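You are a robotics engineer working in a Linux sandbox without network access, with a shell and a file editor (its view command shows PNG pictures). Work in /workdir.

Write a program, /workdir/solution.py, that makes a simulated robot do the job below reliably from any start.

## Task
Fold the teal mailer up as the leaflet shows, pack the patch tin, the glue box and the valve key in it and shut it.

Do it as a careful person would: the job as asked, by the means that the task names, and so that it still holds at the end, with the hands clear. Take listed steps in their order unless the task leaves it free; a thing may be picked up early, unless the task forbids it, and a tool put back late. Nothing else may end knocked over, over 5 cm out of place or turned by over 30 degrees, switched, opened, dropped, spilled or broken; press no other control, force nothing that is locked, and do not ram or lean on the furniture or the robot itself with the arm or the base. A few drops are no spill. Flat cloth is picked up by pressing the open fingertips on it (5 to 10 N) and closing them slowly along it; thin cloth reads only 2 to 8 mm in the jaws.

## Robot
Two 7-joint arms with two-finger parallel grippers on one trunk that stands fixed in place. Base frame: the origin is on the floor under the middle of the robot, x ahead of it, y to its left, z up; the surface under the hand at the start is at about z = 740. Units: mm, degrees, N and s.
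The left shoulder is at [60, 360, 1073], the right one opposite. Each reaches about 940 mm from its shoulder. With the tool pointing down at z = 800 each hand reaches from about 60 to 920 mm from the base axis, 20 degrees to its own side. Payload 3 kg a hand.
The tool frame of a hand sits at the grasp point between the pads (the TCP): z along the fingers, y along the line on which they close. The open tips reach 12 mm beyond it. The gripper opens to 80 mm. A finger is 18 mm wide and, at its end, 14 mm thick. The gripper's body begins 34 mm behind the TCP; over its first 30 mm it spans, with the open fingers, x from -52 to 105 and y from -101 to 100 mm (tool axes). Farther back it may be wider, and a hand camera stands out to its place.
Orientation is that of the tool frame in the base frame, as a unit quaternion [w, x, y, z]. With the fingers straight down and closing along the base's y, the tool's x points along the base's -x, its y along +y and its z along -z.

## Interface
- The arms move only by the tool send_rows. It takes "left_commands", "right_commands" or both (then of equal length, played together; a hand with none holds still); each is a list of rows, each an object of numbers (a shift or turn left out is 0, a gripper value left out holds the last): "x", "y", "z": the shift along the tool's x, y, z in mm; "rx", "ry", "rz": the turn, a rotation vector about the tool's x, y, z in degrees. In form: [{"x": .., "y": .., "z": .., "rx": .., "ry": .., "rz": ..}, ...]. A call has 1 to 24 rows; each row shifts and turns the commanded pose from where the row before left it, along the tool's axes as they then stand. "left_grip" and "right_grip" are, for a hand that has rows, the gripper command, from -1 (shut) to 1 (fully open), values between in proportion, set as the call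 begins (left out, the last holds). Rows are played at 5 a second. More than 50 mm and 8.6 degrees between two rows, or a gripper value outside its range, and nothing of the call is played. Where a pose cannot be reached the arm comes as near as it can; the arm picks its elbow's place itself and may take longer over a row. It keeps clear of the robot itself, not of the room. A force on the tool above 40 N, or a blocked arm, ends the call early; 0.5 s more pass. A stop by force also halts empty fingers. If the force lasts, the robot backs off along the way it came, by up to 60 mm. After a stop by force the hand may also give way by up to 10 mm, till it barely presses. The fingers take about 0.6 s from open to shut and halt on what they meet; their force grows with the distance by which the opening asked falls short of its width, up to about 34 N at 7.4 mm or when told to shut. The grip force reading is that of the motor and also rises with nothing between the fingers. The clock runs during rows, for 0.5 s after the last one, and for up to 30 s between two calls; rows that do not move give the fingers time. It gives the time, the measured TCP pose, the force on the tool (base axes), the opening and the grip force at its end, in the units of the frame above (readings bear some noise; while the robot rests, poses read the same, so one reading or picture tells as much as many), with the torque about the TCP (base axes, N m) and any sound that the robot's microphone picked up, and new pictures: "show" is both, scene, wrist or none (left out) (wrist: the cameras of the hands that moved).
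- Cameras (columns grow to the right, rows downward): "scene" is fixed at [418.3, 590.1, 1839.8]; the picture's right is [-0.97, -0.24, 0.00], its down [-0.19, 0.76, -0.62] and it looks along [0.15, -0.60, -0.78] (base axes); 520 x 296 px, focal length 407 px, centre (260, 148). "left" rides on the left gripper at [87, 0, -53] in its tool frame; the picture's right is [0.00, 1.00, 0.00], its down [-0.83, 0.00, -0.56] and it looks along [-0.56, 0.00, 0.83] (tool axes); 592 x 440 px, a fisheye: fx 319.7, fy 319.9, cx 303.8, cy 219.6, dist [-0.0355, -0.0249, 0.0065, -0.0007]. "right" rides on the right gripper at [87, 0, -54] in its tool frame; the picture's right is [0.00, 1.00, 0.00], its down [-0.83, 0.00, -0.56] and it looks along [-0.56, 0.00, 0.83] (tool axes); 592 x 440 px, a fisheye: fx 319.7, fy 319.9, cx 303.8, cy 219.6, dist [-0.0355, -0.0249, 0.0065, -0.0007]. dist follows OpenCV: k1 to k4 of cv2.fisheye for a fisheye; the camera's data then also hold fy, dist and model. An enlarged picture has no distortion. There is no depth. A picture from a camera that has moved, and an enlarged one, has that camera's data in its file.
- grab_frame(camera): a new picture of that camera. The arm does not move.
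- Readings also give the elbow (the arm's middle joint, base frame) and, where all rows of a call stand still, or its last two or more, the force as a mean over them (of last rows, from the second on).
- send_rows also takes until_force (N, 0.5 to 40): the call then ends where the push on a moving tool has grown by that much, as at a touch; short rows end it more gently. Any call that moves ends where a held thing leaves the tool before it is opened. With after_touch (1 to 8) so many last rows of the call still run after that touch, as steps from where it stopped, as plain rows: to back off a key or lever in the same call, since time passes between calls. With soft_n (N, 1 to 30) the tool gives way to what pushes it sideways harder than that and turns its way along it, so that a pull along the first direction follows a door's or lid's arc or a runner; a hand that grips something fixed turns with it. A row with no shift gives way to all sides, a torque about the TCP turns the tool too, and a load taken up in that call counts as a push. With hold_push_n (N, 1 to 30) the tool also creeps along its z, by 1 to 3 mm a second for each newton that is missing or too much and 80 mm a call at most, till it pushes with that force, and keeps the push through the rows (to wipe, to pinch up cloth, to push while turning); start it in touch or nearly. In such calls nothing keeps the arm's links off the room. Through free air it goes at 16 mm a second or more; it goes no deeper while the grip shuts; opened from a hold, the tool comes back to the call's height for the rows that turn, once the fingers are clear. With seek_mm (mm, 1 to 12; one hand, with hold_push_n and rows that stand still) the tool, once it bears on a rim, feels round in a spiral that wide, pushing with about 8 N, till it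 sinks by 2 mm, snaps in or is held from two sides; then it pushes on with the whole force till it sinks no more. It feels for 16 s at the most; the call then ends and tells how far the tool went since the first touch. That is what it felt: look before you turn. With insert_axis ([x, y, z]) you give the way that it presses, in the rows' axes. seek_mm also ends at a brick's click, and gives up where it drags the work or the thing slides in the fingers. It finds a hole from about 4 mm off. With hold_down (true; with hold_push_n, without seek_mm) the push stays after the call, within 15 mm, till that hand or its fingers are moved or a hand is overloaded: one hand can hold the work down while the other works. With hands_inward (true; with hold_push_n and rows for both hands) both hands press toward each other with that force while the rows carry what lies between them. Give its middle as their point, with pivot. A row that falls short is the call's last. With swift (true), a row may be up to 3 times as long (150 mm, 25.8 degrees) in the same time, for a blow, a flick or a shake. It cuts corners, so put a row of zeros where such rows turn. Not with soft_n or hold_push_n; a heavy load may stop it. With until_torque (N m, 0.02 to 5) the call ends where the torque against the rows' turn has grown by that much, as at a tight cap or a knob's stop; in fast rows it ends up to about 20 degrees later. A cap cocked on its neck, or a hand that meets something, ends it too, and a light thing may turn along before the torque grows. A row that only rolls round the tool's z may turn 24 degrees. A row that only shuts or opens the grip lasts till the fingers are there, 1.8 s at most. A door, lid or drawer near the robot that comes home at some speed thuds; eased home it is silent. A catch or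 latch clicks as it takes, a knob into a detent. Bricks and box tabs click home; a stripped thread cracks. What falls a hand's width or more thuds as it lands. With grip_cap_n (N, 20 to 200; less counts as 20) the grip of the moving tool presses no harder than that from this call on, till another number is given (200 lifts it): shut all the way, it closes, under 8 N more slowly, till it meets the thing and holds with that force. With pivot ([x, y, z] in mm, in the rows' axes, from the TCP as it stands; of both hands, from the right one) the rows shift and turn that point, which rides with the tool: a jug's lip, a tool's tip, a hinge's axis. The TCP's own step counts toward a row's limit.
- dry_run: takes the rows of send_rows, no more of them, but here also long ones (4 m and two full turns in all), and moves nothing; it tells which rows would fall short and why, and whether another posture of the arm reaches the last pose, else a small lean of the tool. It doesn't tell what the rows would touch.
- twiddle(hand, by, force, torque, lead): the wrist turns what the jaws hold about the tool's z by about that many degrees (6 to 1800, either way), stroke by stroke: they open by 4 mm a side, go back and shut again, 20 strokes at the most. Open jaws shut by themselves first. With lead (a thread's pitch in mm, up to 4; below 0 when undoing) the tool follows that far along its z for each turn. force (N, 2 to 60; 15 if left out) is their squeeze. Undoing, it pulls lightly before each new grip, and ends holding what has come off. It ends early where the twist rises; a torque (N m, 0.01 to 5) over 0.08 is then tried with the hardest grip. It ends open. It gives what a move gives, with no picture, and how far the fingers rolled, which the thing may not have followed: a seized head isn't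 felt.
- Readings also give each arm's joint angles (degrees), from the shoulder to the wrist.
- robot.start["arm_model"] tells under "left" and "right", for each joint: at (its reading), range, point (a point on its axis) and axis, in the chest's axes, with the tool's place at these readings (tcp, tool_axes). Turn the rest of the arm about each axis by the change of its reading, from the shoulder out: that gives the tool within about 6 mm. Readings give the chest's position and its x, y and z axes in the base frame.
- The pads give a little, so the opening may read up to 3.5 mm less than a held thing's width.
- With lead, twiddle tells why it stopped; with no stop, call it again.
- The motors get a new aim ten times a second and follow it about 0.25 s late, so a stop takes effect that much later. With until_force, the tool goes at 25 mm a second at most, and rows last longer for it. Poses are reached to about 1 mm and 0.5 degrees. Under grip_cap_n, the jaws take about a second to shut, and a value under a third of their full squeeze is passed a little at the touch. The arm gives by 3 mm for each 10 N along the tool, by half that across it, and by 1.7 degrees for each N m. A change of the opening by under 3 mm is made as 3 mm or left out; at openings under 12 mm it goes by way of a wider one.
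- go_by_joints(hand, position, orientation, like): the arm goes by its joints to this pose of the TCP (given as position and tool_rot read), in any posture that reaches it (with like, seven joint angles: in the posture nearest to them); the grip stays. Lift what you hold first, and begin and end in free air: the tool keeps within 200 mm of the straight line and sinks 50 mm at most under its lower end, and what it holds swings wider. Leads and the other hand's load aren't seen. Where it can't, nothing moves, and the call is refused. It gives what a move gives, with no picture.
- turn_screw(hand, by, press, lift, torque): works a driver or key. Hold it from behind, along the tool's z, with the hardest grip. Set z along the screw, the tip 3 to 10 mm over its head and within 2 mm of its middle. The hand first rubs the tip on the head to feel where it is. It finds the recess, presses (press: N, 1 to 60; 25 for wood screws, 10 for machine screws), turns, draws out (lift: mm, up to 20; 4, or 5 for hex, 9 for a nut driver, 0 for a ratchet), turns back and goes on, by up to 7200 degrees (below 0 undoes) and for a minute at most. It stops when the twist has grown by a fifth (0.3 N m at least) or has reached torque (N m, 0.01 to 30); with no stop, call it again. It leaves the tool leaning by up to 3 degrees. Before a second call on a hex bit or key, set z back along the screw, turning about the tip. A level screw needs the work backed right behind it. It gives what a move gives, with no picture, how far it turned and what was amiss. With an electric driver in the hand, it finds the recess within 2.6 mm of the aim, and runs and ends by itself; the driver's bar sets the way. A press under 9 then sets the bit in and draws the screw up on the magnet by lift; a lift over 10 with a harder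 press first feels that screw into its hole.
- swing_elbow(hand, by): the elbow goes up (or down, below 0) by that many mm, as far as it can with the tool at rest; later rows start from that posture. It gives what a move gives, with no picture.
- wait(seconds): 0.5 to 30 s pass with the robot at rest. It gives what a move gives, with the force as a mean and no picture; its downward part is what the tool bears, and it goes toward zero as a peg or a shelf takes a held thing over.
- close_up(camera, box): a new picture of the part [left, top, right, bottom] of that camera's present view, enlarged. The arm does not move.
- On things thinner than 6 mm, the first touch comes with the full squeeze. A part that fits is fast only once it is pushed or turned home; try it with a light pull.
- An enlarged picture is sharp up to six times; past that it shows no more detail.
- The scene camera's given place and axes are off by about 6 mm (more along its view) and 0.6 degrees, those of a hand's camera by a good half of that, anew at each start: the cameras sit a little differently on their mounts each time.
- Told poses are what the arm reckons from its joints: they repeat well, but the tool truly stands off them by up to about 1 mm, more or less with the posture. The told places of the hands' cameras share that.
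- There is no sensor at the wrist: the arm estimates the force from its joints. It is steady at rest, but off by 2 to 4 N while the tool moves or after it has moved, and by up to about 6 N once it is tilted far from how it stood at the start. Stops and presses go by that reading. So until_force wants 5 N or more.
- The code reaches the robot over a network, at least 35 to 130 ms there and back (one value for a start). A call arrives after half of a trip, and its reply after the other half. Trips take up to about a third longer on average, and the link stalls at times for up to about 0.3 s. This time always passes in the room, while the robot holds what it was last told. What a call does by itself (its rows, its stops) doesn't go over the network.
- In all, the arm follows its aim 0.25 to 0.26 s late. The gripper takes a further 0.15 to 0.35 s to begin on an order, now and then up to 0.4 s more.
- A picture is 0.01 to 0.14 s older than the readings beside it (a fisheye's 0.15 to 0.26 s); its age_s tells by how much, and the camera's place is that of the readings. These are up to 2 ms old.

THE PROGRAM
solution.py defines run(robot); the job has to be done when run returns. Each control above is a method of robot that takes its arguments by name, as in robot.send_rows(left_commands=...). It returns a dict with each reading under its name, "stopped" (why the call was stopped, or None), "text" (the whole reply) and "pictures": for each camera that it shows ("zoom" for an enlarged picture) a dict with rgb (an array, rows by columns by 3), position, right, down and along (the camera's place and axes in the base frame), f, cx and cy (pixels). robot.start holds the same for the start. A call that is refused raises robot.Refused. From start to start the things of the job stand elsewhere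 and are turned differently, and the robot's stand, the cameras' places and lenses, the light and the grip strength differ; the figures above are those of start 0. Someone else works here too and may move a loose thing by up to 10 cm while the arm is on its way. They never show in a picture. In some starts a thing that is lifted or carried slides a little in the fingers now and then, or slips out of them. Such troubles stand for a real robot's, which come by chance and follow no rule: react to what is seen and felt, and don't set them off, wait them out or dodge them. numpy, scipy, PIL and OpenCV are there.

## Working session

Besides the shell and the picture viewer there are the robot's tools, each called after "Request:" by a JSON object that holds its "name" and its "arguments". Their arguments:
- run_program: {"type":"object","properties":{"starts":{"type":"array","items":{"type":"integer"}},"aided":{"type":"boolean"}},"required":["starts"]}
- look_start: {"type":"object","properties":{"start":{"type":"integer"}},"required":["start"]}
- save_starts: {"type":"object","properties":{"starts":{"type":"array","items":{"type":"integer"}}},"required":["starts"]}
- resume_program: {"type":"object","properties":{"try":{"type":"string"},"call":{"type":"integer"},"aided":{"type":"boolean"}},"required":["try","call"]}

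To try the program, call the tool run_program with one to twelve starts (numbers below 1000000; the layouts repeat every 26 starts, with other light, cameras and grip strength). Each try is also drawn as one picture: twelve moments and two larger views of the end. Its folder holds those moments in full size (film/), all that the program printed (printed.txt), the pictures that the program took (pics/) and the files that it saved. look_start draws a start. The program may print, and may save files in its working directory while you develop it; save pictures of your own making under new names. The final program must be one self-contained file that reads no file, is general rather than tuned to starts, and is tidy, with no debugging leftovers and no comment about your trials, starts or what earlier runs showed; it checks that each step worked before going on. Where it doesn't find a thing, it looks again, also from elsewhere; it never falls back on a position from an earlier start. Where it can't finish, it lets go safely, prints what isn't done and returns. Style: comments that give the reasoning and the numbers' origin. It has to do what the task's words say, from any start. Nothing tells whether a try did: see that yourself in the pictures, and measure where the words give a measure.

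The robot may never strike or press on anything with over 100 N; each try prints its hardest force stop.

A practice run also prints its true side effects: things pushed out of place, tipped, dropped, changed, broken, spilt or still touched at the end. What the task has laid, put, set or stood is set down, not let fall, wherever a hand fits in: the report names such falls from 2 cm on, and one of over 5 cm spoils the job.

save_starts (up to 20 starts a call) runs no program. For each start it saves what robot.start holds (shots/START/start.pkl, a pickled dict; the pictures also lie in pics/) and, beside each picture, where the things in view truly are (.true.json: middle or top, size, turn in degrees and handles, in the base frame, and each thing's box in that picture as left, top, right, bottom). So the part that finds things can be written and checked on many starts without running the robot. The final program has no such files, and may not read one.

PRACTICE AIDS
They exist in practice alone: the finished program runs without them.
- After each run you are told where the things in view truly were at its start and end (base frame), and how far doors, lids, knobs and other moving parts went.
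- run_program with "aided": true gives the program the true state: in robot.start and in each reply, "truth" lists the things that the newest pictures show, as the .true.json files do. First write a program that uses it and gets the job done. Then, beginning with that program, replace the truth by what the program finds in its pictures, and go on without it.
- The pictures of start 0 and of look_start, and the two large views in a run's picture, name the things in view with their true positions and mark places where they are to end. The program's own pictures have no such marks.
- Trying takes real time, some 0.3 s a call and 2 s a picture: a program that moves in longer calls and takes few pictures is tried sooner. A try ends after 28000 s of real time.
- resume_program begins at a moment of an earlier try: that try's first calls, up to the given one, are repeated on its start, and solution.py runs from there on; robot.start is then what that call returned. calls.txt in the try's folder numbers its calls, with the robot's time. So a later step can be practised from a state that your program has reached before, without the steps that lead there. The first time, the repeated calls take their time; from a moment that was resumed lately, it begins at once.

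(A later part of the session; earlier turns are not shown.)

```bash
cd /workdir && ls && wc -l src/* && cat b.sh && cat src/a_base.py src/b_card.py
```

```text
b.sh
col.py
common.py
dev.py
e1.py
e10.py
e2.py
e3.py
e4.py
e5.py
e6.py
e7.py
e8.py
e9.py
geo.py
kin.py
last.sh
lib.py
mk.sh
mont.py
pics
runs
shots
solution.py
src
st2.py
st3.py
start0
steps.py
t1.py
t10.py
t2.py
t3.py
t4.py
t5.py
t6.py
t7.py
t8.py
t9.py
tab.py
vis.py
   73 src/a_base.py
  126 src/b_card.py
  299 src/c_see.py
   75 src/d_things.py
  222 src/e_arms.py
  164 src/f_poses.py
  591 src/g_job.py
   79 src/z_aid.py
 1629 total
#!/bin/bash
# b.sh            -> final build;  b.sh 'python lines' -> dev build
cd /workdir; cat src/[a-g]_*.py > solution.py
if [ $# -gt 0 ]; then cat src/z_aid.py >> solution.py; printf '%s\n' "$@" >> solution.py; fi
python -c "import ast;ast.parse(open('solution.py').read())"
"""Folds the teal mailer, packs the patch tin, the glue box and the valve key in it and shuts it.

The mailer is modelled as 17 stiff panels on hinges. Between the steps both hand cameras look at it
and the model is fitted to their pictures. The fit tells whether the last step worked, and it gives
the frame in which the next step is laid out.

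Mailer frame: the origin lies on the table under the middle of the floor panel; u points to the lid,
v to the left, z up. Millimetres, degrees, newtons and seconds throughout. A pose is a pair
(position, rotation matrix) of a hand's TCP.
"""
import re

import cv2
import numpy as np
from scipy.optimize import least_squares
from scipy.spatial.transform import Rotation

HANDS = ('left', 'right')
TABLE = 740.0  # height of the table top in the base frame


class Trouble(Exception):
    """A step did not go as planned."""


# ---------------------------------------------------------------------------------------------
# Geometry
# ---------------------------------------------------------------------------------------------

def vec(*parts):
    return np.array(parts, float)


X, Y, Z = np.eye(3)


def sind(angle):
    return np.sin(np.radians(angle))


def cosd(angle):
    return np.cos(np.radians(angle))


def wrap(angle, period=360):
    return (angle + period / 2) % period - period / 2


def turn(axis, angle):
    """The rotation matrix for a turn about a unit axis (Rodrigues' formula)."""
    x, y, z = axis
    skew = np.array([[0, -z, y], [z, 0, -x], [-y, x, 0]], float)
    return np.eye(3) + sind(angle) * skew + (1 - cosd(angle)) * skew @ skew


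def span(start, end, step):
    """Even steps from start to end, both included, none longer than step."""
    return np.linspace(start, end, int(np.ceil(abs(end - start) / step)) + 1)


def shifted(pose, *shift):
    return pose[0] + vec(*shift), pose[1]


def swung(pose, centre, rotation):
    return centre + rotation @ (pose[0] - centre), rotation @ pose[1]


def backed_off(pose, distance):
    """The pose that lies so far back along the fingers."""
    return pose[0] - distance * pose[1][:, 2], pose[1]


# ---------------------------------------------------------------------------------------------
# The mailer
# ---------------------------------------------------------------------------------------------

# The die-cut as it lies flat, in (u, v), measured on enlarged pictures from above. Each panel has
# its parent, a point of its hinge, the hinge's axis (a positive angle folds it up) and its outline.
# The floor's "hinge" is the back crease: a half-folded blank may rest on its lid, front in the air.
CARD = 3.0  # thickness
WALL_U = 51.5  # the front and back creases lie at -u and +u
WALL_V = 88.0  # the side creases
LID_CREASE, TUCK_CREASE, TUCK_END = 109.0, 209.0, 259.0
EAR_CREASE, WING_CREASE, ROLL_CREASE, FLAP_END = 85.0, 77.0, 153.0, 207.5
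EAR = [(54.5, 85), (54.5, 128), (58.5, 131.5), (91, 131.5), (104.5, 107.5), (106, 85)]
WING = [(112, 77), (114.5, 88), (122, 100), (133, 111), (146, 120), (154, 124), (184, 124),
        (201, 77)]
PANELS = {
    'floor': (None, (51.5, 0), Y, [(-51.5, -88), (51.5, -88), (51.5, 88), (-51.5, 88)]),
    'front wall': ('floor', (-51.5, 0), Y,
                   [(-51.5, -85.5), (-51.5, 85.5), (-108.5, 85.5), (-108.5, 12), (-100, 8.5),
                    (-96.5, 0), (-100, -8.5), (-108.5, -12), (-108.5, -85.5)]),
    'back wall': ('floor', (51.5, 0), -Y, [(51.5, -85.5), (109, -85.5), (109, 85.5), (51.5, 85.5)]),
    'lid': ('back wall', (109, 0), -Y, [(109, -77), (209, -77), (209, 77), (109, 77)]),
    'tuck': ('lid', (209, 0), -Y,
             [(209, -71.5), (239, -71.5), (253, -65.5), (259, -51.5), (259, 51.5), (253, 65.5),
              (239, 71.5), (209, 71.5)]),
}
SIDE_PANELS = {  # those of the left side; the right side is their mirror image
    'front ear': ('front wall', 85, [(-u, v) for u, v in EAR]),
    'back ear': ('back wall', 85, EAR),
    'wing': ('lid', 77, WING),
    'outer wall': ('floor', 88, [(-52.5, 88), (52.5, 88), (52.5, 146), (-52.5, 146)]),
    'wall top': ('outer wall', 146, [(-48.5, 146), (48.5, 146), (48.5, 153), (-48.5, 153)]),
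    'inner wall': ('wall top', 153, [(-48.3, 153), (48.3, 153), (45.3, 207.5), (-45.3, 207.5)]),
}
PANELS.update({
    f'{side} {name}': (f'{side} {parent}' if parent in SIDE_PANELS else parent, (0, sign * crease),
                       sign * X, [(u, sign * v) for u, v in outline])
    for side, sign in zip(HANDS, (1, -1))
    for name, (parent, crease, outline) in SIDE_PANELS.items()})


def placements(angles):
    """For each panel the (rotation, shift) from the flat blank to the mailer frame."""
    placed = {None: (np.eye(3), np.zeros(3))}
    for name, (parent, hinge, axis, _) in PANELS.items():
        outer, origin = placed[parent]
        fold, hinge = turn(axis, angles.get(name, 0)), vec(*hinge, CARD / 2)
        placed[name] = outer @ fold, outer @ (hinge - fold @ hinge) + origin
    del placed[None]
    return placed


def panel_point(name, angles, u, v, z=CARD / 2):
    """Where a point of the flat blank is with these folds, and its panel's axes there.

    z = 0 is the outer face, and the third axis points from the outer face to the inner one."""
    axes, origin = placements(angles)[name]
    return axes @ vec(u, v, z) + origin, axes


def world_placements(mailer):
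    """As placements, to the base frame; mailer holds 'x', 'y', 'yaw' and the hinges' angles."""
    yaw, origin = turn(Z, mailer['yaw']), vec(mailer['x'], mailer['y'], TABLE)
    return {name: (yaw @ axes, yaw @ shift + origin)
            for name, (axes, shift) in placements(mailer).items()}


def hangs_on(name, hinge):
    """Whether the panel moves when that hinge does."""
    return name is not None and (name == hinge or hangs_on(PANELS[name][0], hinge))


class Outline:
    """One panel's outline as sample points, and as a raster to look up what lies inside it."""
    SPACING = 4.0  # between samples: about three pixels, so that their noise is independent

    def __init__(self, name):
        corners = np.array(PANELS[name][3], float)
        self.low = corners.min(0) - 1
        self.raster = np.zeros(np.int32(4 * (corners.max(0) + 1 - self.low))[::-1], np.uint8)
        cv2.fillPoly(self.raster, [np.int32(np.round(4 * (corners - self.low)))], 1)
        points, tangents, ring = [], [], []
        for a, b in zip(corners, np.roll(corners, -1, 0)):
            length = np.linalg.norm(b - a)
            count = max(1, int(length / self.SPACING))
            points += [a + (b - a) * (i + 0.5) / count for i in range(count)]
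            tangents += [(b - a) / length] * count
            ring += [a + (b - a) * t for t in span(0, 1, 30 / length)[:-1]]  # a fisheye bends lines
        self.points, self.tangents = np.array(points), np.array(tangents)
        self.ring = np.c_[ring, np.full(len(ring), CARD / 2)]
        self.normals = self.tangents[:, ::-1] * (1, -1)
        self.normals[self.holds(self.points + 0.8 * self.normals)] *= -1

    def holds(self, points):
        col, row = np.round(4 * (points - self.low)).T
        within = (col >= 0) & (row >= 0) & (col < self.raster.shape[1]) & (row < self.raster.shape[0])
        result = np.zeros(len(points), bool)
        result[within] = self.raster[np.int32(row[within]), np.int32(col[within])]
        return result

    def cut(self, others):
        """Which samples lie on a cut edge, which is brown, rather than on a crease."""
        return ~np.any([other.holds(self.points + 0.6 * self.normals) for other in others], axis=0)


OUTLINES = {name: Outline(name) for name in PANELS}
CUT_EDGES = {name: OUTLINES[name].cut([OUTLINES[other] for other in PANELS
                                       if PANELS[other][0] == name or PANELS[name][0] == other])
             for name in PANELS}


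def cast(placed, eye, rays):
    """The distance at which each ray meets the mailer (inf if it doesn't), and if on a teal face."""
    depth, on_face = np.full(len(rays), np.inf), np.zeros(len(rays), bool)
    for name, (axes, origin) in placed.items():
        start, along = (eye - origin) @ axes, rays @ axes
        near = CARD if start[2] > CARD / 2 else 0.0
        # A ray that misses the near face and meets the middle or the far one went in by a cut edge.
        for level in (near, CARD / 2, CARD - near):
            reach = (level - start[2]) / np.where(abs(along[:, 2]) < 1e-6, 1e-6, along[:, 2])
            hit = (reach > 0) & (reach < depth)
            hit &= OUTLINES[name].holds(start[:2] + reach[:, None] * along[:, :2])
            depth[hit], on_face[hit] = reach[hit], level == near
    return depth, on_face
```

```bash
cd /workdir && cat src/c_see.py src/d_things.py
```

```text
# ---------------------------------------------------------------------------------------------
# Pictures
# ---------------------------------------------------------------------------------------------

class View:
    """A picture with its camera.

    The colours are divided by those of the table's wood, which takes out the light and the camera's
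    cast. The card then has red / green = 0.38 and blue / green = 1.3, grey things 0.87 and 1.3."""

    def __init__(self, camera, picture, mount, wood):
        self.camera, self.picture, self.mount = camera, picture, mount
        self.colour = np.float32(picture['rgb'] / wood)
        red, green, blue = np.moveaxis(cv2.GaussianBlur(self.colour, (0, 0), 0.8), -1, 0)
        self.lit = green > 0.08  # below that, the grain drowns the hue
        self.teal = self.lit & (red < 0.58 * green) & (blue < 1.65 * green)
        self.wood = (green > 0.3) & (abs(red / (green + 1e-3) - 1) < 0.09) \
            & (abs(blue / (green + 1e-3) - 1) < 0.15)
        self.place()

    def place(self):
        """Corrects the told place and axes by the mount: a shift and a turn in the camera's axes."""
        told = np.array([self.picture[key] for key in ('right', 'down', 'along')], float).T
        self.eye = self.picture['position'] + told @ self.mount[:3]
        self.axes = told @ Rotation.from_rotvec(self.mount[3:], degrees=True).as_matrix()

    def radius(self, angle):
        """How far from the picture's centre a ray at this angle lands, in focal lengths."""
        if self.picture.get('model') != 'fisheye':
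            return np.tan(np.minimum(angle, 1.4))
        angle = np.minimum(angle, 1.5)
        return angle * np.polyval([*self.picture['dist'][::-1], 1], angle ** 2)

    def lens(self):
        focal = self.picture['f']
        return vec(focal, self.picture.get('fy', focal)), vec(self.picture['cx'], self.picture['cy'])

    def project(self, points):
        local = (np.asarray(points, float) - self.eye) @ self.axes
        off_axis = np.maximum(np.linalg.norm(local[..., :2], axis=-1), 1e-9)
        scale = self.radius(np.arctan2(off_axis, local[..., 2])) / off_axis
        focal, centre = self.lens()
        return centre + focal * scale[..., None] * local[..., :2]

    def rays(self, pixels):
        focal, centre = self.lens()
        flat = (pixels - centre) / focal
        radius = np.maximum(np.linalg.norm(flat, axis=1), 1e-9)
        table = np.linspace(0, 1.3, 500)
        angle = np.interp(radius, self.radius(table), table)
        return np.c_[flat * (np.sin(angle) / radius)[:, None], np.cos(angle)] @ self.axes.T

    def shows(self, pixels):
        """Whether these pixels lie in the picture, clear of a fisheye's dark rim and of the hand."""
        height, width = self.lit.shape
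        col, row = np.moveaxis(pixels, -1, 0)
        inside = (col > 3) & (row > 3) & (col < width - 4) & (row < height - 4)
        if self.camera == 'scene':
            return inside
        focal, centre = self.lens()
        return inside & (np.linalg.norm((pixels - centre) / focal, axis=-1) < 0.88) \
            & (row < centre[1] + 0.5 * focal[1])

    def sample(self, image, pixels):
        pixels = np.float32(pixels)
        return cv2.remap(np.float32(image), pixels[..., 0], pixels[..., 1], cv2.INTER_LINEAR)


def wood_colour(picture):
    """The table fills most of a picture taken from above it, and it is redder than the rest."""
    pixels = picture['rgb'].reshape(-1, 3).astype(float)
    red, green, blue = pixels.T
    woody = (red > 1.2 * blue) & (red < 1.9 * blue) & (red > green) & (green > blue) & (red > 50)
    if woody.mean() < 0.02:
        raise Trouble('the table is not in the picture')
    return np.median(pixels[woody], axis=0)


# ---------------------------------------------------------------------------------------------
# Fitting the mailer to pictures
# ---------------------------------------------------------------------------------------------

def overlap(views, weights, mailer):
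    """How much teal, less other colours, the model's silhouette covers, in pixels."""
    rings = [OUTLINES[name].ring @ axes.T + origin
             for name, (axes, origin) in world_placements(mailer).items()]
    ends = np.cumsum([len(ring) for ring in rings])[:-1]
    total = 0.0
    for view, weight in zip(views, weights):
        mask = np.zeros(weight.shape, np.uint8)
        for ring in np.split(np.int32(view.project(np.vstack(rings)) * 8), ends):
            cv2.fillPoly(mask, [ring], 1, shift=3)
        total += cv2.mean(weight, mask)[0] * cv2.countNonZero(mask)
    return total


def rough_fit(views, mailer, doubts):
    """Searches each doubtful value, within its doubt, for the best silhouette; coarse to fine."""
    # Wood is surely not mailer. Grey may be the floor, but also a hand in front of the card.
    weights = [np.float32(view.teal - 0.7 * view.wood - 0.3 * (view.lit & ~view.teal))
               for view in views]
    best = dict(mailer)

    def merit(trial):
        # A slight pull to the expected values decides where the silhouette doesn't.
        return overlap(views, weights, trial) - sum(
            60 * abs(trial[key] - mailer[key]) / doubt for key, doubt in doubts.items())

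    for share in (1, 1, 0.5, 0.25, 0.12):
        for key, doubt in doubts.items():
            trials = [{**best, key: best[key] + share * doubt * k} for k in np.linspace(-1, 1, 9)]
            best = max(trials, key=merit)
    return best


def visible_edges(view, placed):
    """The model's edge points that this view should show.

    Gives their panels, their places, the outward normals in the picture and whether each is a thin
    brown line on teal rather than the end of the teal."""
    rows = []
    for index, (name, (axes, origin)) in enumerate(placed.items()):
        outline = OUTLINES[name]
        near = CARD if (view.eye - origin) @ axes[:, 2] > CARD / 2 else 0.0
        count = len(outline.points)
        rows.append(np.c_[np.full(count, index), CUT_EDGES[name],
                          np.c_[outline.points, np.full(count, near)] @ axes.T + origin,
                          np.c_[outline.points, np.full(count, CARD / 2)] @ axes.T + origin,
                          outline.tangents @ axes[:, :2].T, outline.normals @ axes[:, :2].T])
    rows = np.vstack(rows)
    rows = rows[view.shows(view.project(rows[:, 2:5]))]
    panel, cut = np.int32(rows[:, 0]), rows[:, 1] > 0
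    rim, middle, tangent, outward = np.split(rows[:, 2:], 4, axis=1)
    pixels = view.project(rim)
    along = view.project(rim + tangent) - pixels
    normal = along[:, ::-1] * (1, -1) / (np.linalg.norm(along, axis=1)[:, None] + 1e-9)
    normal *= np.sign(np.sum(normal * (view.project(rim + outward) - pixels), axis=1))[:, None]
    width = 2 * np.sum(normal * (view.project(middle) - pixels), axis=1)  # of the cut edge, pixels

    def meets(offset):
        return cast(placed, view.eye, view.rays(pixels + np.reshape(offset, (-1, 1)) * normal))

    in_front = meets(0)[0] > np.linalg.norm(rim - view.eye, axis=1) - 4
    teal_within = in_front & meets(-0.7)[1] & meets(-2.5)[1]
    close_depth, close_teal = meets(1.5)
    far_teal = meets(np.maximum(width, 0) + 2.5)[1]
    step = teal_within & ~close_teal & ~far_teal & (cut | np.isinf(close_depth))
    line = in_front & meets(-2.5)[1] & far_teal & cut & (width > 1.2)
    keep = step | line
    return panel[keep], np.where(line[:, None], middle, rim)[keep], normal[keep], line[keep]


def edge_offsets(view, pixels, normal, line, reach):
    """How far along its normal each edge really lies, in pixels; NaN where none is found."""
    offsets = np.arange(-reach - 4, reach + 4.1, 0.5)
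    across = pixels[:, None] + offsets[None, :, None] * normal[:, None]
    along = 1.2 * normal[:, None, ::-1] * (1, -1)
    profile = sum(view.sample(view.colour, across + k * along) for k in (-1, 0, 1)) / 3
    # Green less red is nought on wood, in its shade and on the cut edges alike, so the teal ends
    # where that falls fastest, whatever lies behind.
    chroma, green = profile[..., 1] - profile[..., 0], profile[..., 1] + 0.02

    def at(values, shift):
        return values[:, 8 + shift:values.shape[1] - 8 + shift]

    hue = chroma / green
    fall = (at(chroma, -2) - at(chroma, 2)) / at(green, -4)
    is_step = (at(hue, -5) > 0.4) & (at(hue, 5) < 0.33) & (at(green, -5) > 0.08)
    dip = (at(hue, -6) + at(hue, 6)) / 2 - (at(hue, -1) + at(hue, 0) + at(hue, 1)) / 3
    is_line = (np.minimum(at(hue, -6), at(hue, 6)) > 0.38) & (dip > 0.15)
    strength = np.where(line[:, None], dip, at(chroma, -2) - at(chroma, 2))
    found = np.where(line[:, None], is_line, is_step & (fall > 0.1))
    before, here, after = strength[:, :-2], strength[:, 1:-1], strength[:, 2:]
    peak = found[:, 1:-1] & (here >= before) & (here > after)
    place = offsets[9:-9] + 0.25 * (before - after) / np.minimum(before - 2 * here + after, -1e-9)
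    nearest = np.argmin(np.where(peak, abs(place), np.inf), axis=1)
    index = np.arange(len(pixels)), nearest
    return np.where(peak[index], place[index], np.nan)


def edge_equations(view, mailer, keys, reach):
    """The edges' offsets, and how they move with the mailer's keys and with the camera's mount."""
    placed = world_placements(mailer)
    panel, points, normal, line = visible_edges(view, placed)
    if not len(points):
        return np.zeros(0), np.zeros((0, len(keys))), np.zeros((0, 6))
    pixels = view.project(points)
    slope = np.stack([np.sum(normal * (view.project(points + axis) - pixels), axis=1)
                      for axis in (X, Y, Z)], axis=1)  # pixels for each mm that a point moves

    def by_turn(axis, centre):
        return np.radians(np.sum(slope * np.cross(axis, points - centre), axis=1))

    columns = {'x': slope[:, 0], 'y': slope[:, 1],
               'yaw': by_turn(Z, vec(mailer['x'], mailer['y'], 0))}
    for name, (axes, origin) in placed.items():
        _, hinge, axis, _ = PANELS[name]
        moved = np.array([hangs_on(other, name) for other in PANELS])[panel]
        columns[name] = moved * by_turn(axes @ axis, axes @ vec(*hinge, CARD / 2) + origin)
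    by_mount = -np.c_[slope @ view.axes, np.array([by_turn(a, view.eye) for a in view.axes.T]).T]
    return (edge_offsets(view, pixels, normal, line, reach),
            np.array([columns[key] for key in keys]).T, by_mount)


def fine_fit(views, mailer, expected, doubts, calibrate=False):
    """Draws the model's edges onto those of the pictures, by robust Gauss-Newton steps.

    The doubts are standard deviations about the expected values. With calibrate, the cameras'
    mounts are fitted too. Gives the mailer and the share of its edges found within 1.5 pixels."""
    mailer, keys = dict(mailer), list(doubts)
    mounts = {view.camera: view.mount for view in views} if calibrate else {}
    # The told place of a hand's camera is off by about 3.5 mm and 0.35 degrees.
    spread = np.r_[[doubts[key] for key in keys], ([3.5] * 3 + [0.35] * 3) * len(mounts)]
    for reach in (12, 12, 8, 6, 4, 3, 3):
        offsets, slopes = [], []
        for view in views:
            offset, by_key, by_mount = edge_equations(view, mailer, keys, reach)
            offsets.append(offset)
            slopes.append(np.hstack([by_key] + [by_mount * (camera == view.camera)
                                                for camera in mounts]))
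        offsets, slopes = np.concatenate(offsets), np.vstack(slopes)
        count, found = len(offsets), ~np.isnan(offsets)
        offsets, slopes = offsets[found], slopes[found]
        pull = np.concatenate([[expected[key] - mailer[key] for key in keys]]
                              + [-mount for mount in mounts.values()])
        change = np.zeros(len(spread))
        for _ in range(4):
            # Neighbouring samples share the model's errors, so each counts as good to 1.5 pixels.
            weight = 1 / (1 + ((offsets - slopes @ change) / (0.3 * reach)) ** 2) / 1.5 ** 2
            change = np.linalg.solve((slopes.T * weight) @ slopes + np.diag(spread ** -2.0),
                                     (slopes.T * weight) @ offsets + pull / spread ** 2)
        for key, step in zip(keys, change):
            mailer[key] += step
        for mount, step in zip(mounts.values(), change[len(keys):].reshape(-1, 6)):
            mount += step
        for view in views:
            view.place()
    return mailer, np.sum(abs(offsets - slopes @ change) < 1.5) / max(count, 1)


# ---------------------------------------------------------------------------------------------
# Maps of the table
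# ---------------------------------------------------------------------------------------------

class Plan:
    """A grid of level points, onto which the pictures are laid as if seen from straight above."""

    def __init__(self, xs, ys, cell):
        self.cell = cell
        self.points = np.stack(np.meshgrid(np.arange(*xs, cell), np.arange(*ys, cell),
                                           indexing='ij'), axis=-1)

    def lay(self, view, image, height):
        """The image on the grid, at this height over the table, and where the view shows it."""
        level = np.full((*self.points.shape[:2], 1), TABLE + height)
        pixels = view.project(np.concatenate([self.points, level], axis=-1))
        shown = view.shows(pixels)
        return view.sample(image, pixels) * shown, shown

    def votes(self, views, images, height):
        """The mean of the images over the views that show each point; nought where none does."""
        laid = [self.lay(view, image, height) for view, image in zip(views, images)]
        return np.float32(sum(image for image, _ in laid)
                          / np.maximum(sum(shown * 1.0 for _, shown in laid), 1))

    def stencil(self, polygons, yaw, half):
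        """The polygons, turned by yaw, on a patch of the grid that reaches half to each side."""
        cells = int(np.ceil(half / self.cell))
        patch = np.zeros((2 * cells + 1,) * 2, np.uint8)
        for polygon in polygons:
            corners = np.array(polygon, float) @ turn(Z, yaw)[:2, :2].T / self.cell + cells
            cv2.fillPoly(patch, [np.int32(np.round(corners[:, ::-1] * 16))], 1, shift=4)
        return patch

    def match(self, evidence, polygons, yaws, rim):
        """Where the shape fits best: (score, x, y, yaw); it scores 1 with nothing in a rim round it."""
        half = max(np.linalg.norm(polygon, axis=1).max() for polygon in polygons) + rim
        reach = 2 * int(round(rim / self.cell)) + 1
        best = (-np.inf, 0, 0, 0)
        for yaw in yaws:
            shape = self.stencil(polygons, yaw, half)
            border = cv2.dilate(shape, cv2.getStructuringElement(cv2.MORPH_ELLIPSE, (reach, reach)))
            border -= shape
            kernel = np.float32(shape / shape.sum() - border / border.sum())
            scores = cv2.filter2D(evidence, -1, kernel, borderType=cv2.BORDER_CONSTANT)
            peak = np.unravel_index(np.argmax(scores), scores.shape)
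            best = max(best, (float(scores[peak]), *self.points[peak], yaw))
        return best


def find_blank(views):
    """The flat blank's pose, to about 5 mm, or None."""
    plan = Plan((200, 1100), (-700, 700), 5)
    teal = plan.votes(views, [view.teal for view in views], CARD)
    score, x, y, yaw = plan.match(teal, [panel[3] for panel in PANELS.values()],
                                  range(-180, 180, 3), 20)
    return {'x': x, 'y': y, 'yaw': yaw, **dict.fromkeys(PANELS, 0.0)} if score > 0.35 else None


def find_edge(views):
    """The table's near edge: where it crosses y = 0, and the yaw of its inward normal."""
    plan = Plan((200, 700), (-400, 400), 2)
    wood = plan.votes(views, [view.wood for view in views], 0)
    x, y = np.moveaxis(plan.points, -1, 0)
    best = (0.0, 0, 0)
    for yaw in np.arange(-10, 10.1, 0.5):
        strip = np.int32((x + y * np.tan(np.radians(yaw))) / plan.cell).ravel()
        share = np.bincount(strip, wood.ravel()) / np.maximum(np.bincount(strip), 1)
        rise = np.convolve(share, [1, 1, 1, -1, -1, -1], 'same') / 3
        best = max(best, (rise.max(), np.argmax(rise) * plan.cell, yaw))
    return best[1:] if best[0] > 0.3 else None


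def rectangle(u_low, u_high, v_low, v_high):
    return [(u_low, v_low), (u_high, v_low), (u_high, v_high), (u_low, v_high)]


def disc(u, radius):
    return [(u + radius * cosd(angle), radius * sind(angle)) for angle in range(0, 360, 20)]


class Thing:
    """One of the three things to pack. All are 16 mm high."""
    HEIGHT = 16.0

    def __init__(self, name, outline, length, width, level, slot):
        self.name, self.outline, self.length = name, outline, length
        self.width = width  # where the fingers take it
        self.level = level  # the height of the middle of what shows its colour
        self.slot = slot  # its v in the mailer

    def colour(self, view):
        red, green, blue = np.moveaxis(cv2.GaussianBlur(view.colour, (0, 0), 0.7), -1, 0)
        if self.name == 'patch tin':  # blue lid
            return (blue > 1.7 * green) & (red < 0.8 * green) & (blue > 0.3)
        if self.name == 'glue box':  # yellow all round
            return (blue < 0.72 * green) & (red < 1.15 * green) & (red > 0.8 * green) & (green > 0.2)
        return (green < 0.62) & (red > 0.66 * green) & (red < 0.98 * green) & (blue > 1.1 * green)

    def find(self, views, xs, ys, lift=0.0):
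        """Its (x, y, yaw) within these bounds, lying so high over the table, or None."""
        plan = Plan(xs, ys, 2)
        evidence = plan.votes(views, [self.colour(view) for view in views], self.level + lift)
        yaws = range(0, 360, 10) if self.length > self.width else [0]
        score, *place = plan.match(evidence, self.outline, yaws, 12)
        if score < 0.33:
            return None
        # The middle and the long axis of the patch of colour are finer than the match's steps.
        fine = Plan(*[(middle - 60, middle + 60.1) for middle in place[:2]], 0.5)
        evidence = fine.votes(views, [self.colour(view) for view in views], self.level + lift)
        near = cv2.dilate(fine.stencil(self.outline, place[2], 60), np.ones((29, 29), np.uint8))
        patch = cv2.morphologyEx(np.uint8(evidence > 0.45) * near, cv2.MORPH_OPEN, np.ones((5, 5)))
        if not patch.any():
            return None
        hull = cv2.fillConvexPoly(np.zeros_like(patch), cv2.convexHull(cv2.findNonZero(patch)), 1)
        points = fine.points[hull > 0]
        middle = points.mean(0)
        if self.length == self.width:
            return (*middle, 0.0)
        axis = np.linalg.eigh(np.cov(points.T))[1][:, 1]
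        along = (points - middle) @ axis
        return (*(middle + axis * (along.max() + along.min()) / 2),
                np.degrees(np.arctan2(axis[1], axis[0])))


# They lie side by side, the long ones along u. The slots leave the fingers, 24 mm thick at the
# walls' top, clear of the side walls, and leave room for the lid's wings.
THINGS = (
    Thing('glue box', [rectangle(-45, 45, -12, 12)], 90, 24, 8, 37),
    Thing('valve key', [rectangle(-42, 20, -7, 7), disc(28, 13)], 84, 14, 7, -44),
    Thing('patch tin', [disc(0, 23)], 50, 50, 16, -6),
)
```

```bash
cd /workdir && cat src/e_arms.py src/f_poses.py
```

```text
# ---------------------------------------------------------------------------------------------
# The arms
# ---------------------------------------------------------------------------------------------

TIP, FINGER_X, FINGER_Y = 12.2, 8.8, 14.0  # a fingertip: its end, half its width, its thickness
DOWN = np.diag([-1.0, 1, -1])  # fingers down, closing along v, the camera towards the robot
BACK, LEFT, FRONT, RIGHT = 0, 90, 180, -90
MIRROR = np.diag([1.0, -1, 1])


def tool(spin, side=0, lean=0):
    """Fingers down, spun about the vertical; then the hand is leant to a side (an azimuth)."""
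    return turn(vec(-sind(side), cosd(side), 0), lean) @ turn(Z, spin) @ DOWN


def reach_with(offset, point, axes):
    """The pose with these axes that puts the tool's point at offset on the given point."""
    return vec(*point) - axes @ vec(*offset), axes


def fingertip(axes, ys):
    """The corners of the end of the finger that lies between these y, from the TCP."""
    return np.array([(x, y, TIP) for x in (-FINGER_X, FINGER_X) for y in ys]) @ axes.T


def touching(point, normal, axes, corners, gap=0.0):
    """The pose in which the foremost of the corners stands gap before the face at point.

    The normal points into the face. A soft maximum lets the touch pass smoothly from corner to
    corner as the face turns."""
    depth = corners @ normal
    weight = np.exp((depth - depth.max()) / 3)
    contact = weight @ corners / weight.sum()
    return point - contact - normal * (gap + depth.max() - contact @ normal), axes


def row_by_row(starts, paths, step, swing):
    """Fills in the hands' paths, in step with each other, to rows of at most step mm and swing°."""
    rows, last = {hand: [] for hand in paths}, dict(starts)
    for index in range(max(len(path) for path in paths.values())):
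        goals = {hand: path[min(index, len(path) - 1)] for hand, path in paths.items()}
        moves = {hand: (goal[0] - last[hand][0],
                        Rotation.from_matrix(last[hand][1].T @ goal[1]).as_rotvec(degrees=True))
                 for hand, goal in goals.items()}
        count = max(1, int(np.ceil(max(max(np.linalg.norm(shift) / step, np.linalg.norm(spin) / swing)
                                       for shift, spin in moves.values()) - 1e-6)))
        for hand, (shift, spin) in moves.items():
            position, axes = last[hand]
            rows[hand] += [(position + shift * part,
                            axes @ Rotation.from_rotvec(spin * part, degrees=True).as_matrix())
                           for part in np.arange(1, count + 1) / count]
        last.update(goals)
    return rows


class Arms:
    """Plays paths, given in the base frame, and keeps track of where the hands were told to be."""

    def __init__(self, robot):
        self.robot, self.reply = robot, robot.start
        self.models = robot.start['arm_model']
        self.aims = {hand: self.measured(hand) for hand in HANDS}
        self.pressing = {}  # the aim of a hand that holds the mailer down
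        self.carrying = False

    def measured(self, hand):
        w, x, y, z = self.reply[f'{hand}_tool_rot']
        return vec(*self.reply[f'{hand}_position']), Rotation.from_quat([x, y, z, w]).as_matrix()

    def commands(self, hand, poses):
        rows = []
        for pose in poses:
            position, axes = self.aims[hand]
            spin = Rotation.from_matrix(axes.T @ pose[1]).as_rotvec(degrees=True)
            values = np.r_[(pose[0] - position) @ axes, spin].round(4).tolist()
            rows.append(dict(zip(('x', 'y', 'z', 'rx', 'ry', 'rz'), values)))
            self.aims[hand] = pose
        return rows

    def play(self, paths, grips, step=40.0, swing=8.0, still=0, retries=1, **options):
        """Gives False if it ended at a touch that was asked for. Grips are openings in mm."""
        rows = row_by_row(self.aims, paths, step, swing)
        rows = {hand: path + path[-1:] * still for hand, path in rows.items()}
        options.update({f'{hand}_grip': opening / 40 - 1 for hand, opening in grips.items()})
        false_alarms = 0
        while any(rows.values()):
            self.reply = self.robot.send_rows(
                **{f'{hand}_commands': self.commands(hand, path[:24]) for hand, path in rows.items()},
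                **options)
            text = self.reply['text']
            if not self.reply['stopped'] and 'out of reach' not in text:
                rows = {hand: path[24:] for hand, path in rows.items()}
                continue
            self.aims = {hand: self.measured(hand) for hand in HANDS}
            row = re.search(r'stopped in row (\d+)', text)
            if 'as much as was asked' in text:
                return False
            if 'held thing left' in text and not self.carrying and false_alarms < 5:
                false_alarms += 1  # a flap that slides off a finger reads like a dropped load
            elif row and retries > 0 and 'passed its limit' in text:
                retries -= 1
            else:
                raise Trouble(self.reply['stopped'] or 'a pose is out of reach')
            # Go on from just before the stop. A stop also takes a holding hand's push away.
            rest = {hand: path[max(0, int(row[1]) - 2 if row else 0):] for hand, path in rows.items()}
            rest = {**{hand: [aim] for hand, aim in self.pressing.items()}, **rest}
            rows = row_by_row(self.aims, rest, min(step, 5) if self.pressing else step, swing)
        return True

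    def posture(self, hand, axes):
        """Joint angles with the elbow up and the wrist bent the usual way, for these tool axes.

        Left to itself in a long turn, the arm may flip over and then miss later poses."""
        model, upper_arm = self.models[hand], [0, 10, 0, 135]

        def miss(wrist):
            rotation = np.eye(3)
            for axis, angle, zero in zip(model['axis'], [*upper_arm, *wrist], model['at']):
                rotation = rotation @ turn(axis, angle - zero)
            return (rotation @ np.array(model['tool_axes']).T - axes).ravel()

        low, high = np.array(model['range'], float)[4:].T
        low[1] = 5
        fits = [least_squares(miss, (roll, 50, spin), bounds=(low, high), x_scale=50)
                for roll in (-100, 0, 100) for spin in (-100, 0, 100)]
        return upper_arm + min(fits, key=lambda fit: fit.cost).x.tolist()

    def by_joints(self, hand, pose):
        x, y, z, w = Rotation.from_matrix(pose[1]).as_quat().tolist()
        self.reply = self.robot.go_by_joints(hand=hand, position=pose[0].tolist(),
                                             orientation=[w, x, y, z], like=self.posture(hand, pose[1]))
        if self.reply['stopped']:
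            self.aims = {name: self.measured(name) for name in HANDS}
            raise Trouble(self.reply['stopped'])
        self.aims[hand] = pose

    def wait(self, seconds):
        self.reply = self.robot.wait(seconds=seconds)


class Hand:
    """One hand, moved in a frame on the table.

    The steps are written for the mailer's right side; a mirrored frame makes them serve the left."""
    TURNING_PLACE = (-30, 290, 230)  # beside the mailer, where the 200 mm wide body can swing round

    def __init__(self, arms, name, frame, mirrored=False):
        self.arms, self.name = arms, name
        self.flip = MIRROR if mirrored else np.eye(3)
        self.origin = vec(frame['x'], frame['y'], TABLE)
        self.axes = turn(Z, frame['yaw']) @ self.flip
        self.outward = 1 if (name == 'left') != mirrored else -1

    def to_base(self, path):
        return [(self.origin + self.axes @ position, self.axes @ axes @ self.flip)
                for position, axes in ([path] if isinstance(path, tuple) else path)]

    def from_base(self, pose):
        return (pose[0] - self.origin) @ self.axes, self.axes.T @ pose[1] @ self.flip

    @property
    def aim(self):
        return self.from_base(self.arms.aims[self.name])

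    @property
    def measured(self):
        return self.from_base(self.arms.measured(self.name))

    @property
    def opening(self):
        return self.arms.reply[f'{self.name}_grip_width']

    def go(self, path, grip=None, beside=None, **options):
        """Follows a pose or a list of poses; beside is another hand with a path to follow meanwhile."""
        paths = {hand.name: hand.to_base(way) for hand, way in [(self, path)] + [beside] * bool(beside)}
        return self.arms.play(paths, {} if grip is None else {self.name: grip}, **options)

    def shift(self, *shift, **options):
        return self.go(shifted(self.aim, *shift), **options)

    def grip(self, opening, rows=2, **options):
        self.go(self.aim, opening, still=rows, **options)

    def turning_place(self):
        return vec(*self.TURNING_PLACE) * (1, self.outward, 1)

    def withdraw(self, axes=None, grip=None):
        """Goes out to the side and up, and there turns the hand to the given axes."""
        (u, v, z), present = self.aim
        clear = vec(u, self.outward * max(self.outward * v, 215), max(z, 110))
        if np.linalg.norm(self.aim[0] - self.turning_place()) > 40:
            try:
                self.go([(clear, present), (self.turning_place(), present)], grip, step=45, retries=0)
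            except Trouble:
                # A leaning hand may fall short of the place; it only has to be clear of the mailer.
                if self.outward * self.aim[0][1] < 180 or self.aim[0][2] < 100:
                    raise
        if axes is not None:
            self.arms.by_joints(self.name, self.to_base((self.turning_place(), axes))[0])

    def come_to(self, pose, grip):
        self.withdraw(pose[1])
        self.go(pose, grip, step=45)

    def press(self, point, offset, axes, depth, start=8.0):
        """Holds the card down at point with the tool's point at offset, aimed depth into it.

        The arm is a spring of about 2.3 N/mm. It lands slowly, or the knock would stop it."""
        heights = [*np.arange(start - 3, 1.5, -3), 1, 0, 0, -1, -3, *np.linspace(-5, -depth, 3)]
        self.go(reach_with(offset, vec(*point) + start * Z, axes), step=15)
        self.go([reach_with(offset, vec(*point) + max(height, -depth) * Z, axes) for height in heights],
                still=1, retries=2)
        self.arms.pressing[self.name] = self.arms.aims[self.name]
        if self.measured[0][2] - self.aim[0][2] < depth - 3:
            raise Trouble('the fingers found nothing to hold down')

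    def lift(self, height):
        self.arms.pressing.pop(self.name, None)
        self.shift(0, 0, 16, step=6)
        self.shift(0, 0, height - 16)


# ---------------------------------------------------------------------------------------------
# Where the fingers go. The right hand works on the right side, the left hand holds.
# ---------------------------------------------------------------------------------------------

SHUT = (-FINGER_Y, FINGER_Y)  # the y that the two shut fingers span
UPRIGHT = {'back wall': 90}
LID_HINGE = vec(WALL_U, 0, LID_CREASE - WALL_U + CARD / 2)  # with the back wall upright
WALL_TOP = 61.0  # of a finished side wall


def looking_pose():
    """The camera looks down on the mailer at 48° from 330 mm, from the side and a little in front.

    From there both upright lid and flat flaps are in the picture, and clear of the fingers."""
    eye = vec(0, 0, 70) + 330 * vec(-cosd(48) * cosd(70), -cosd(48) * sind(70), sind(48))
    return reach_with((87, 0, -53), eye, tool(70, -110, 16))


def under_front(hinge_u, length, angle, gap=0.0, grab=15.0):
    """Shut fingers, leaning over the table's edge, carry the front edge round a crease at hinge_u.

    At first the edge rides on the fingers' side, grab from their end; later their end pushes."""
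    axes, hinge = tool(0, FRONT, 35), vec(hinge_u, -30, CARD / 2)
    along, below = vec(-cosd(angle), 0, sind(angle)), vec(-sind(angle), 0, -cosd(angle))
    under = hinge + length * along + (CARD / 2 + gap) * below
    if angle > 55:
        return reach_with((-FINGER_X, 0, TIP), under - grab * along, axes)
    return reach_with((-FINGER_X, 0, TIP - grab), under, axes)


def under_lid(angle, gap=0.0):
    """Shut fingers from the right carry the side edge of the tuck, and with it the back wall."""
    axes, grab = tool(-90, RIGHT, 45), np.interp(angle, (60, 100), (15, 22))
    corners = np.array([(x, y, z) for y in SHUT for x, z in
                        ((FINGER_X, TIP - grab), (FINGER_X, TIP), (-FINGER_X, TIP))]) @ axes.T
    below = vec(sind(angle), 0, -cosd(angle))
    position = vec(WALL_U, -71.5, CARD / 2) + 180 * vec(cosd(angle), 0, sind(angle))
    position[1] -= (axes @ vec(FINGER_X, 0, TIP - grab))[1]
    return position + below * (CARD / 2 + gap - (corners @ below).min()), axes


def at_ear(ear, wall, angle, axes, ys, height, lever, gap):
    """The finger between ys, its end at this height, touches the ear's outer face at lever."""
    sign = 1 if ear == 'right back ear' else -1
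    point, panel = panel_point(ear, {ear: angle, PANELS[ear][0]: wall}, sign * WALL_U,
                               -EAR_CREASE - lever, 0)
    ends = fingertip(axes, ys)
    lowest = ends[:, 2].min()
    # A leaning finger may touch the ear's top edge, 50 mm up, before its end touches the face.
    higher = ends + np.outer((lowest + 50 - height - ends[:, 2]) / axes[2, 2], axes[:, 2])
    position, _ = touching(point, panel[:, 2], axes, np.vstack([ends, higher]), gap)
    up = sign * panel[:, 0]
    return position + up * (height - lowest - position[2]) / up[2], axes


def at_front_ear(angle, gap=0.0):
    return at_ear('right front ear', 88, angle, tool(0, RIGHT, 12), SHUT, 22, 28, gap)


def at_back_ear(wall, angle, opening, gap=0.0):
    """The hand leans away from the lid, and turns with the ear so that only a fingertip touches."""
    if opening:
        side, ys = np.interp(angle, (0, 100), (-96, -135)), (-opening / 2 - FINGER_Y, -opening / 2)
    else:
        side, ys = np.interp(angle, (40, 120), (-115, -150)), SHUT
    wall += 0 if gap else 8 * cosd(angle)  # nothing holds the back wall, so it gives way a little
    return at_ear('right back ear', wall, angle, tool(side + 180, side, 27), ys, 28,
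                  np.interp(angle, (20, 80), (37, 33)), gap)


def astride_front_wall(angle, up=0.0):
    pose = reach_with((0, 0, TIP), (-WALL_U, 56, 37 + up), tool(-90, LEFT, 30))
    return swung(pose, vec(-WALL_U, 0, CARD / 2), turn(Y, angle - 90))


def astride_lid(wall, lid, roll=0.0):
    """The left hand takes the lid from its side, across the tuck's crease; it can roll the mailer."""
    point, _ = panel_point('lid', {'back wall': wall, 'lid': lid}, TUCK_CREASE - 6, 54)
    pose = reach_with((0, 0, TIP), point, turn(Y, 90 - wall - lid) @ tool(-90, LEFT, 55))
    return swung(pose, vec(0, WALL_V, 0), turn(X, -roll))


def under_flap(angle):
    """Shut fingers from the right carry the side flap by its end."""
    axes, length = tool(-90, RIGHT, 45), FLAP_END - WALL_V
    along, below = vec(0, -cosd(angle), sind(angle)), vec(0, -sind(angle), -cosd(angle))
    end = vec(-42, -WALL_V, CARD / 2) + length * along + CARD / 2 * below
    if angle > 45:
        return reach_with((FINGER_X, 0, TIP), end - 18 * along, axes)
    return reach_with((FINGER_X, 0, TIP - 18), end, axes)


ROLL_OPENING = 46.0


def rolling(outer, rolled, gap=0.0):
    """The inner finger raises the side flap and rolls it over; the other ends up outside the wall."""
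    axes, top = tool(0, RIGHT, 8), min(0.6 * rolled, 65)  # the wall's top takes most of the roll first
    angles = {'right outer wall': outer, 'right wall top': top, 'right inner wall': rolled - top}
    if outer < 82:
        end, panel = panel_point('right inner wall', angles, -8, -FLAP_END, -gap)
        return reach_with((0, ROLL_OPENING / 2 + FINGER_Y, TIP - 18.5), end, axes)
    point, panel = panel_point('right inner wall', angles, -8, -ROLL_CREASE - 36, 0)
    corners = np.array([(0, ROLL_OPENING / 2 + y, TIP) for y in (0, FINGER_Y)]) @ axes.T
    return touching(point, panel[:, 2], axes, corners, gap)


def astride_side_wall():
    """The left hand takes the finished left wall from the front, clear of the lid and its wings."""
    return reach_with((0, 0, TIP), (-20, 84.5, 41), tool(0, FRONT, 30))


def astride_tuck(angle):
    point, _ = panel_point('tuck', {**UPRIGHT, 'tuck': angle}, TUCK_CREASE + 14, -57)
    return reach_with((0, 0, TIP), point, turn(Y, -angle) @ tool(90))


def on_tuck(angle, gap=0.0):
    """Shut fingers push the tuck down: by its end while that stands up, then on its face."""
    axes, angles = tool(90, RIGHT, 10), {**UPRIGHT, 'tuck': angle}
    if angle <= 90:
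        end, _ = panel_point('tuck', angles, TUCK_END, -40, 0)
        return touching(end, -Z, axes, fingertip(axes, SHUT), gap + CARD / 2 * cosd(angle))
    point, panel = panel_point('tuck', angles, TUCK_CREASE + 37, -40, 0)
    return touching(point, panel[:, 2], axes, fingertip(axes, SHUT), gap)


WING_OPENING, WING_LEVER = 50.0, 36.0


def at_wing(angle, opening=WING_OPENING, gap=0.0):
    """The front finger pushes the wing round; the rear one comes to stand behind the lid."""
    axes = tool(-90, RIGHT, 72)
    point, panel = panel_point('right wing', {**UPRIGHT, 'right wing': angle}, LID_CREASE + 55,
                               -WING_CREASE - WING_LEVER, 0)
    front = -np.sign(axes[0, 1])
    finger = fingertip(axes, (front * opening / 2, front * (opening / 2 + FINGER_Y)))
    position, _ = touching(point, panel[:, 2], axes, finger, gap)
    position[2] = point[2] - TIP * axes[2, 2]
    return position, axes


# The tuck, bent to 112°, clears the front wall by 6 mm as it goes in, and stays ahead of the wings.
# With the lid it then makes a roof, on which two fingertips 31 mm apart sit 24 mm from the ridge.
ROOF_ANGLE, ROOF_OPENING = 112.0, 31.0


def on_roof(lid, tuck=ROOF_ANGLE, gap=0.0):
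    axes = tool(90, BACK, (180 - ROOF_ANGLE) / 2)
    point, panel = panel_point('tuck', {**UPRIGHT, 'tuck': tuck}, TUCK_CREASE + 24, 0, 0)
    front = -np.sign(axes[0, 1])
    finger = fingertip(axes, (front * ROOF_OPENING / 2, front * (ROOF_OPENING / 2 + FINGER_Y)))
    return swung(touching(point, panel[:, 2], axes, finger, gap), LID_HINGE, turn(Y, -lid))


def on_lid(angle, lean, opening):
    """The rear finger presses the lid near its front edge; the other stands before the mailer."""
    axes = tool(90, FRONT, lean)
    point, panel = panel_point('lid', {**UPRIGHT, 'lid': angle}, TUCK_CREASE - 23, 0, 0)
    rear = np.sign(axes[0, 1])
    finger = fingertip(axes, (rear * opening / 2, rear * (opening / 2 + FINGER_Y)))
    return touching(point, panel[:, 2], axes, finger)
```

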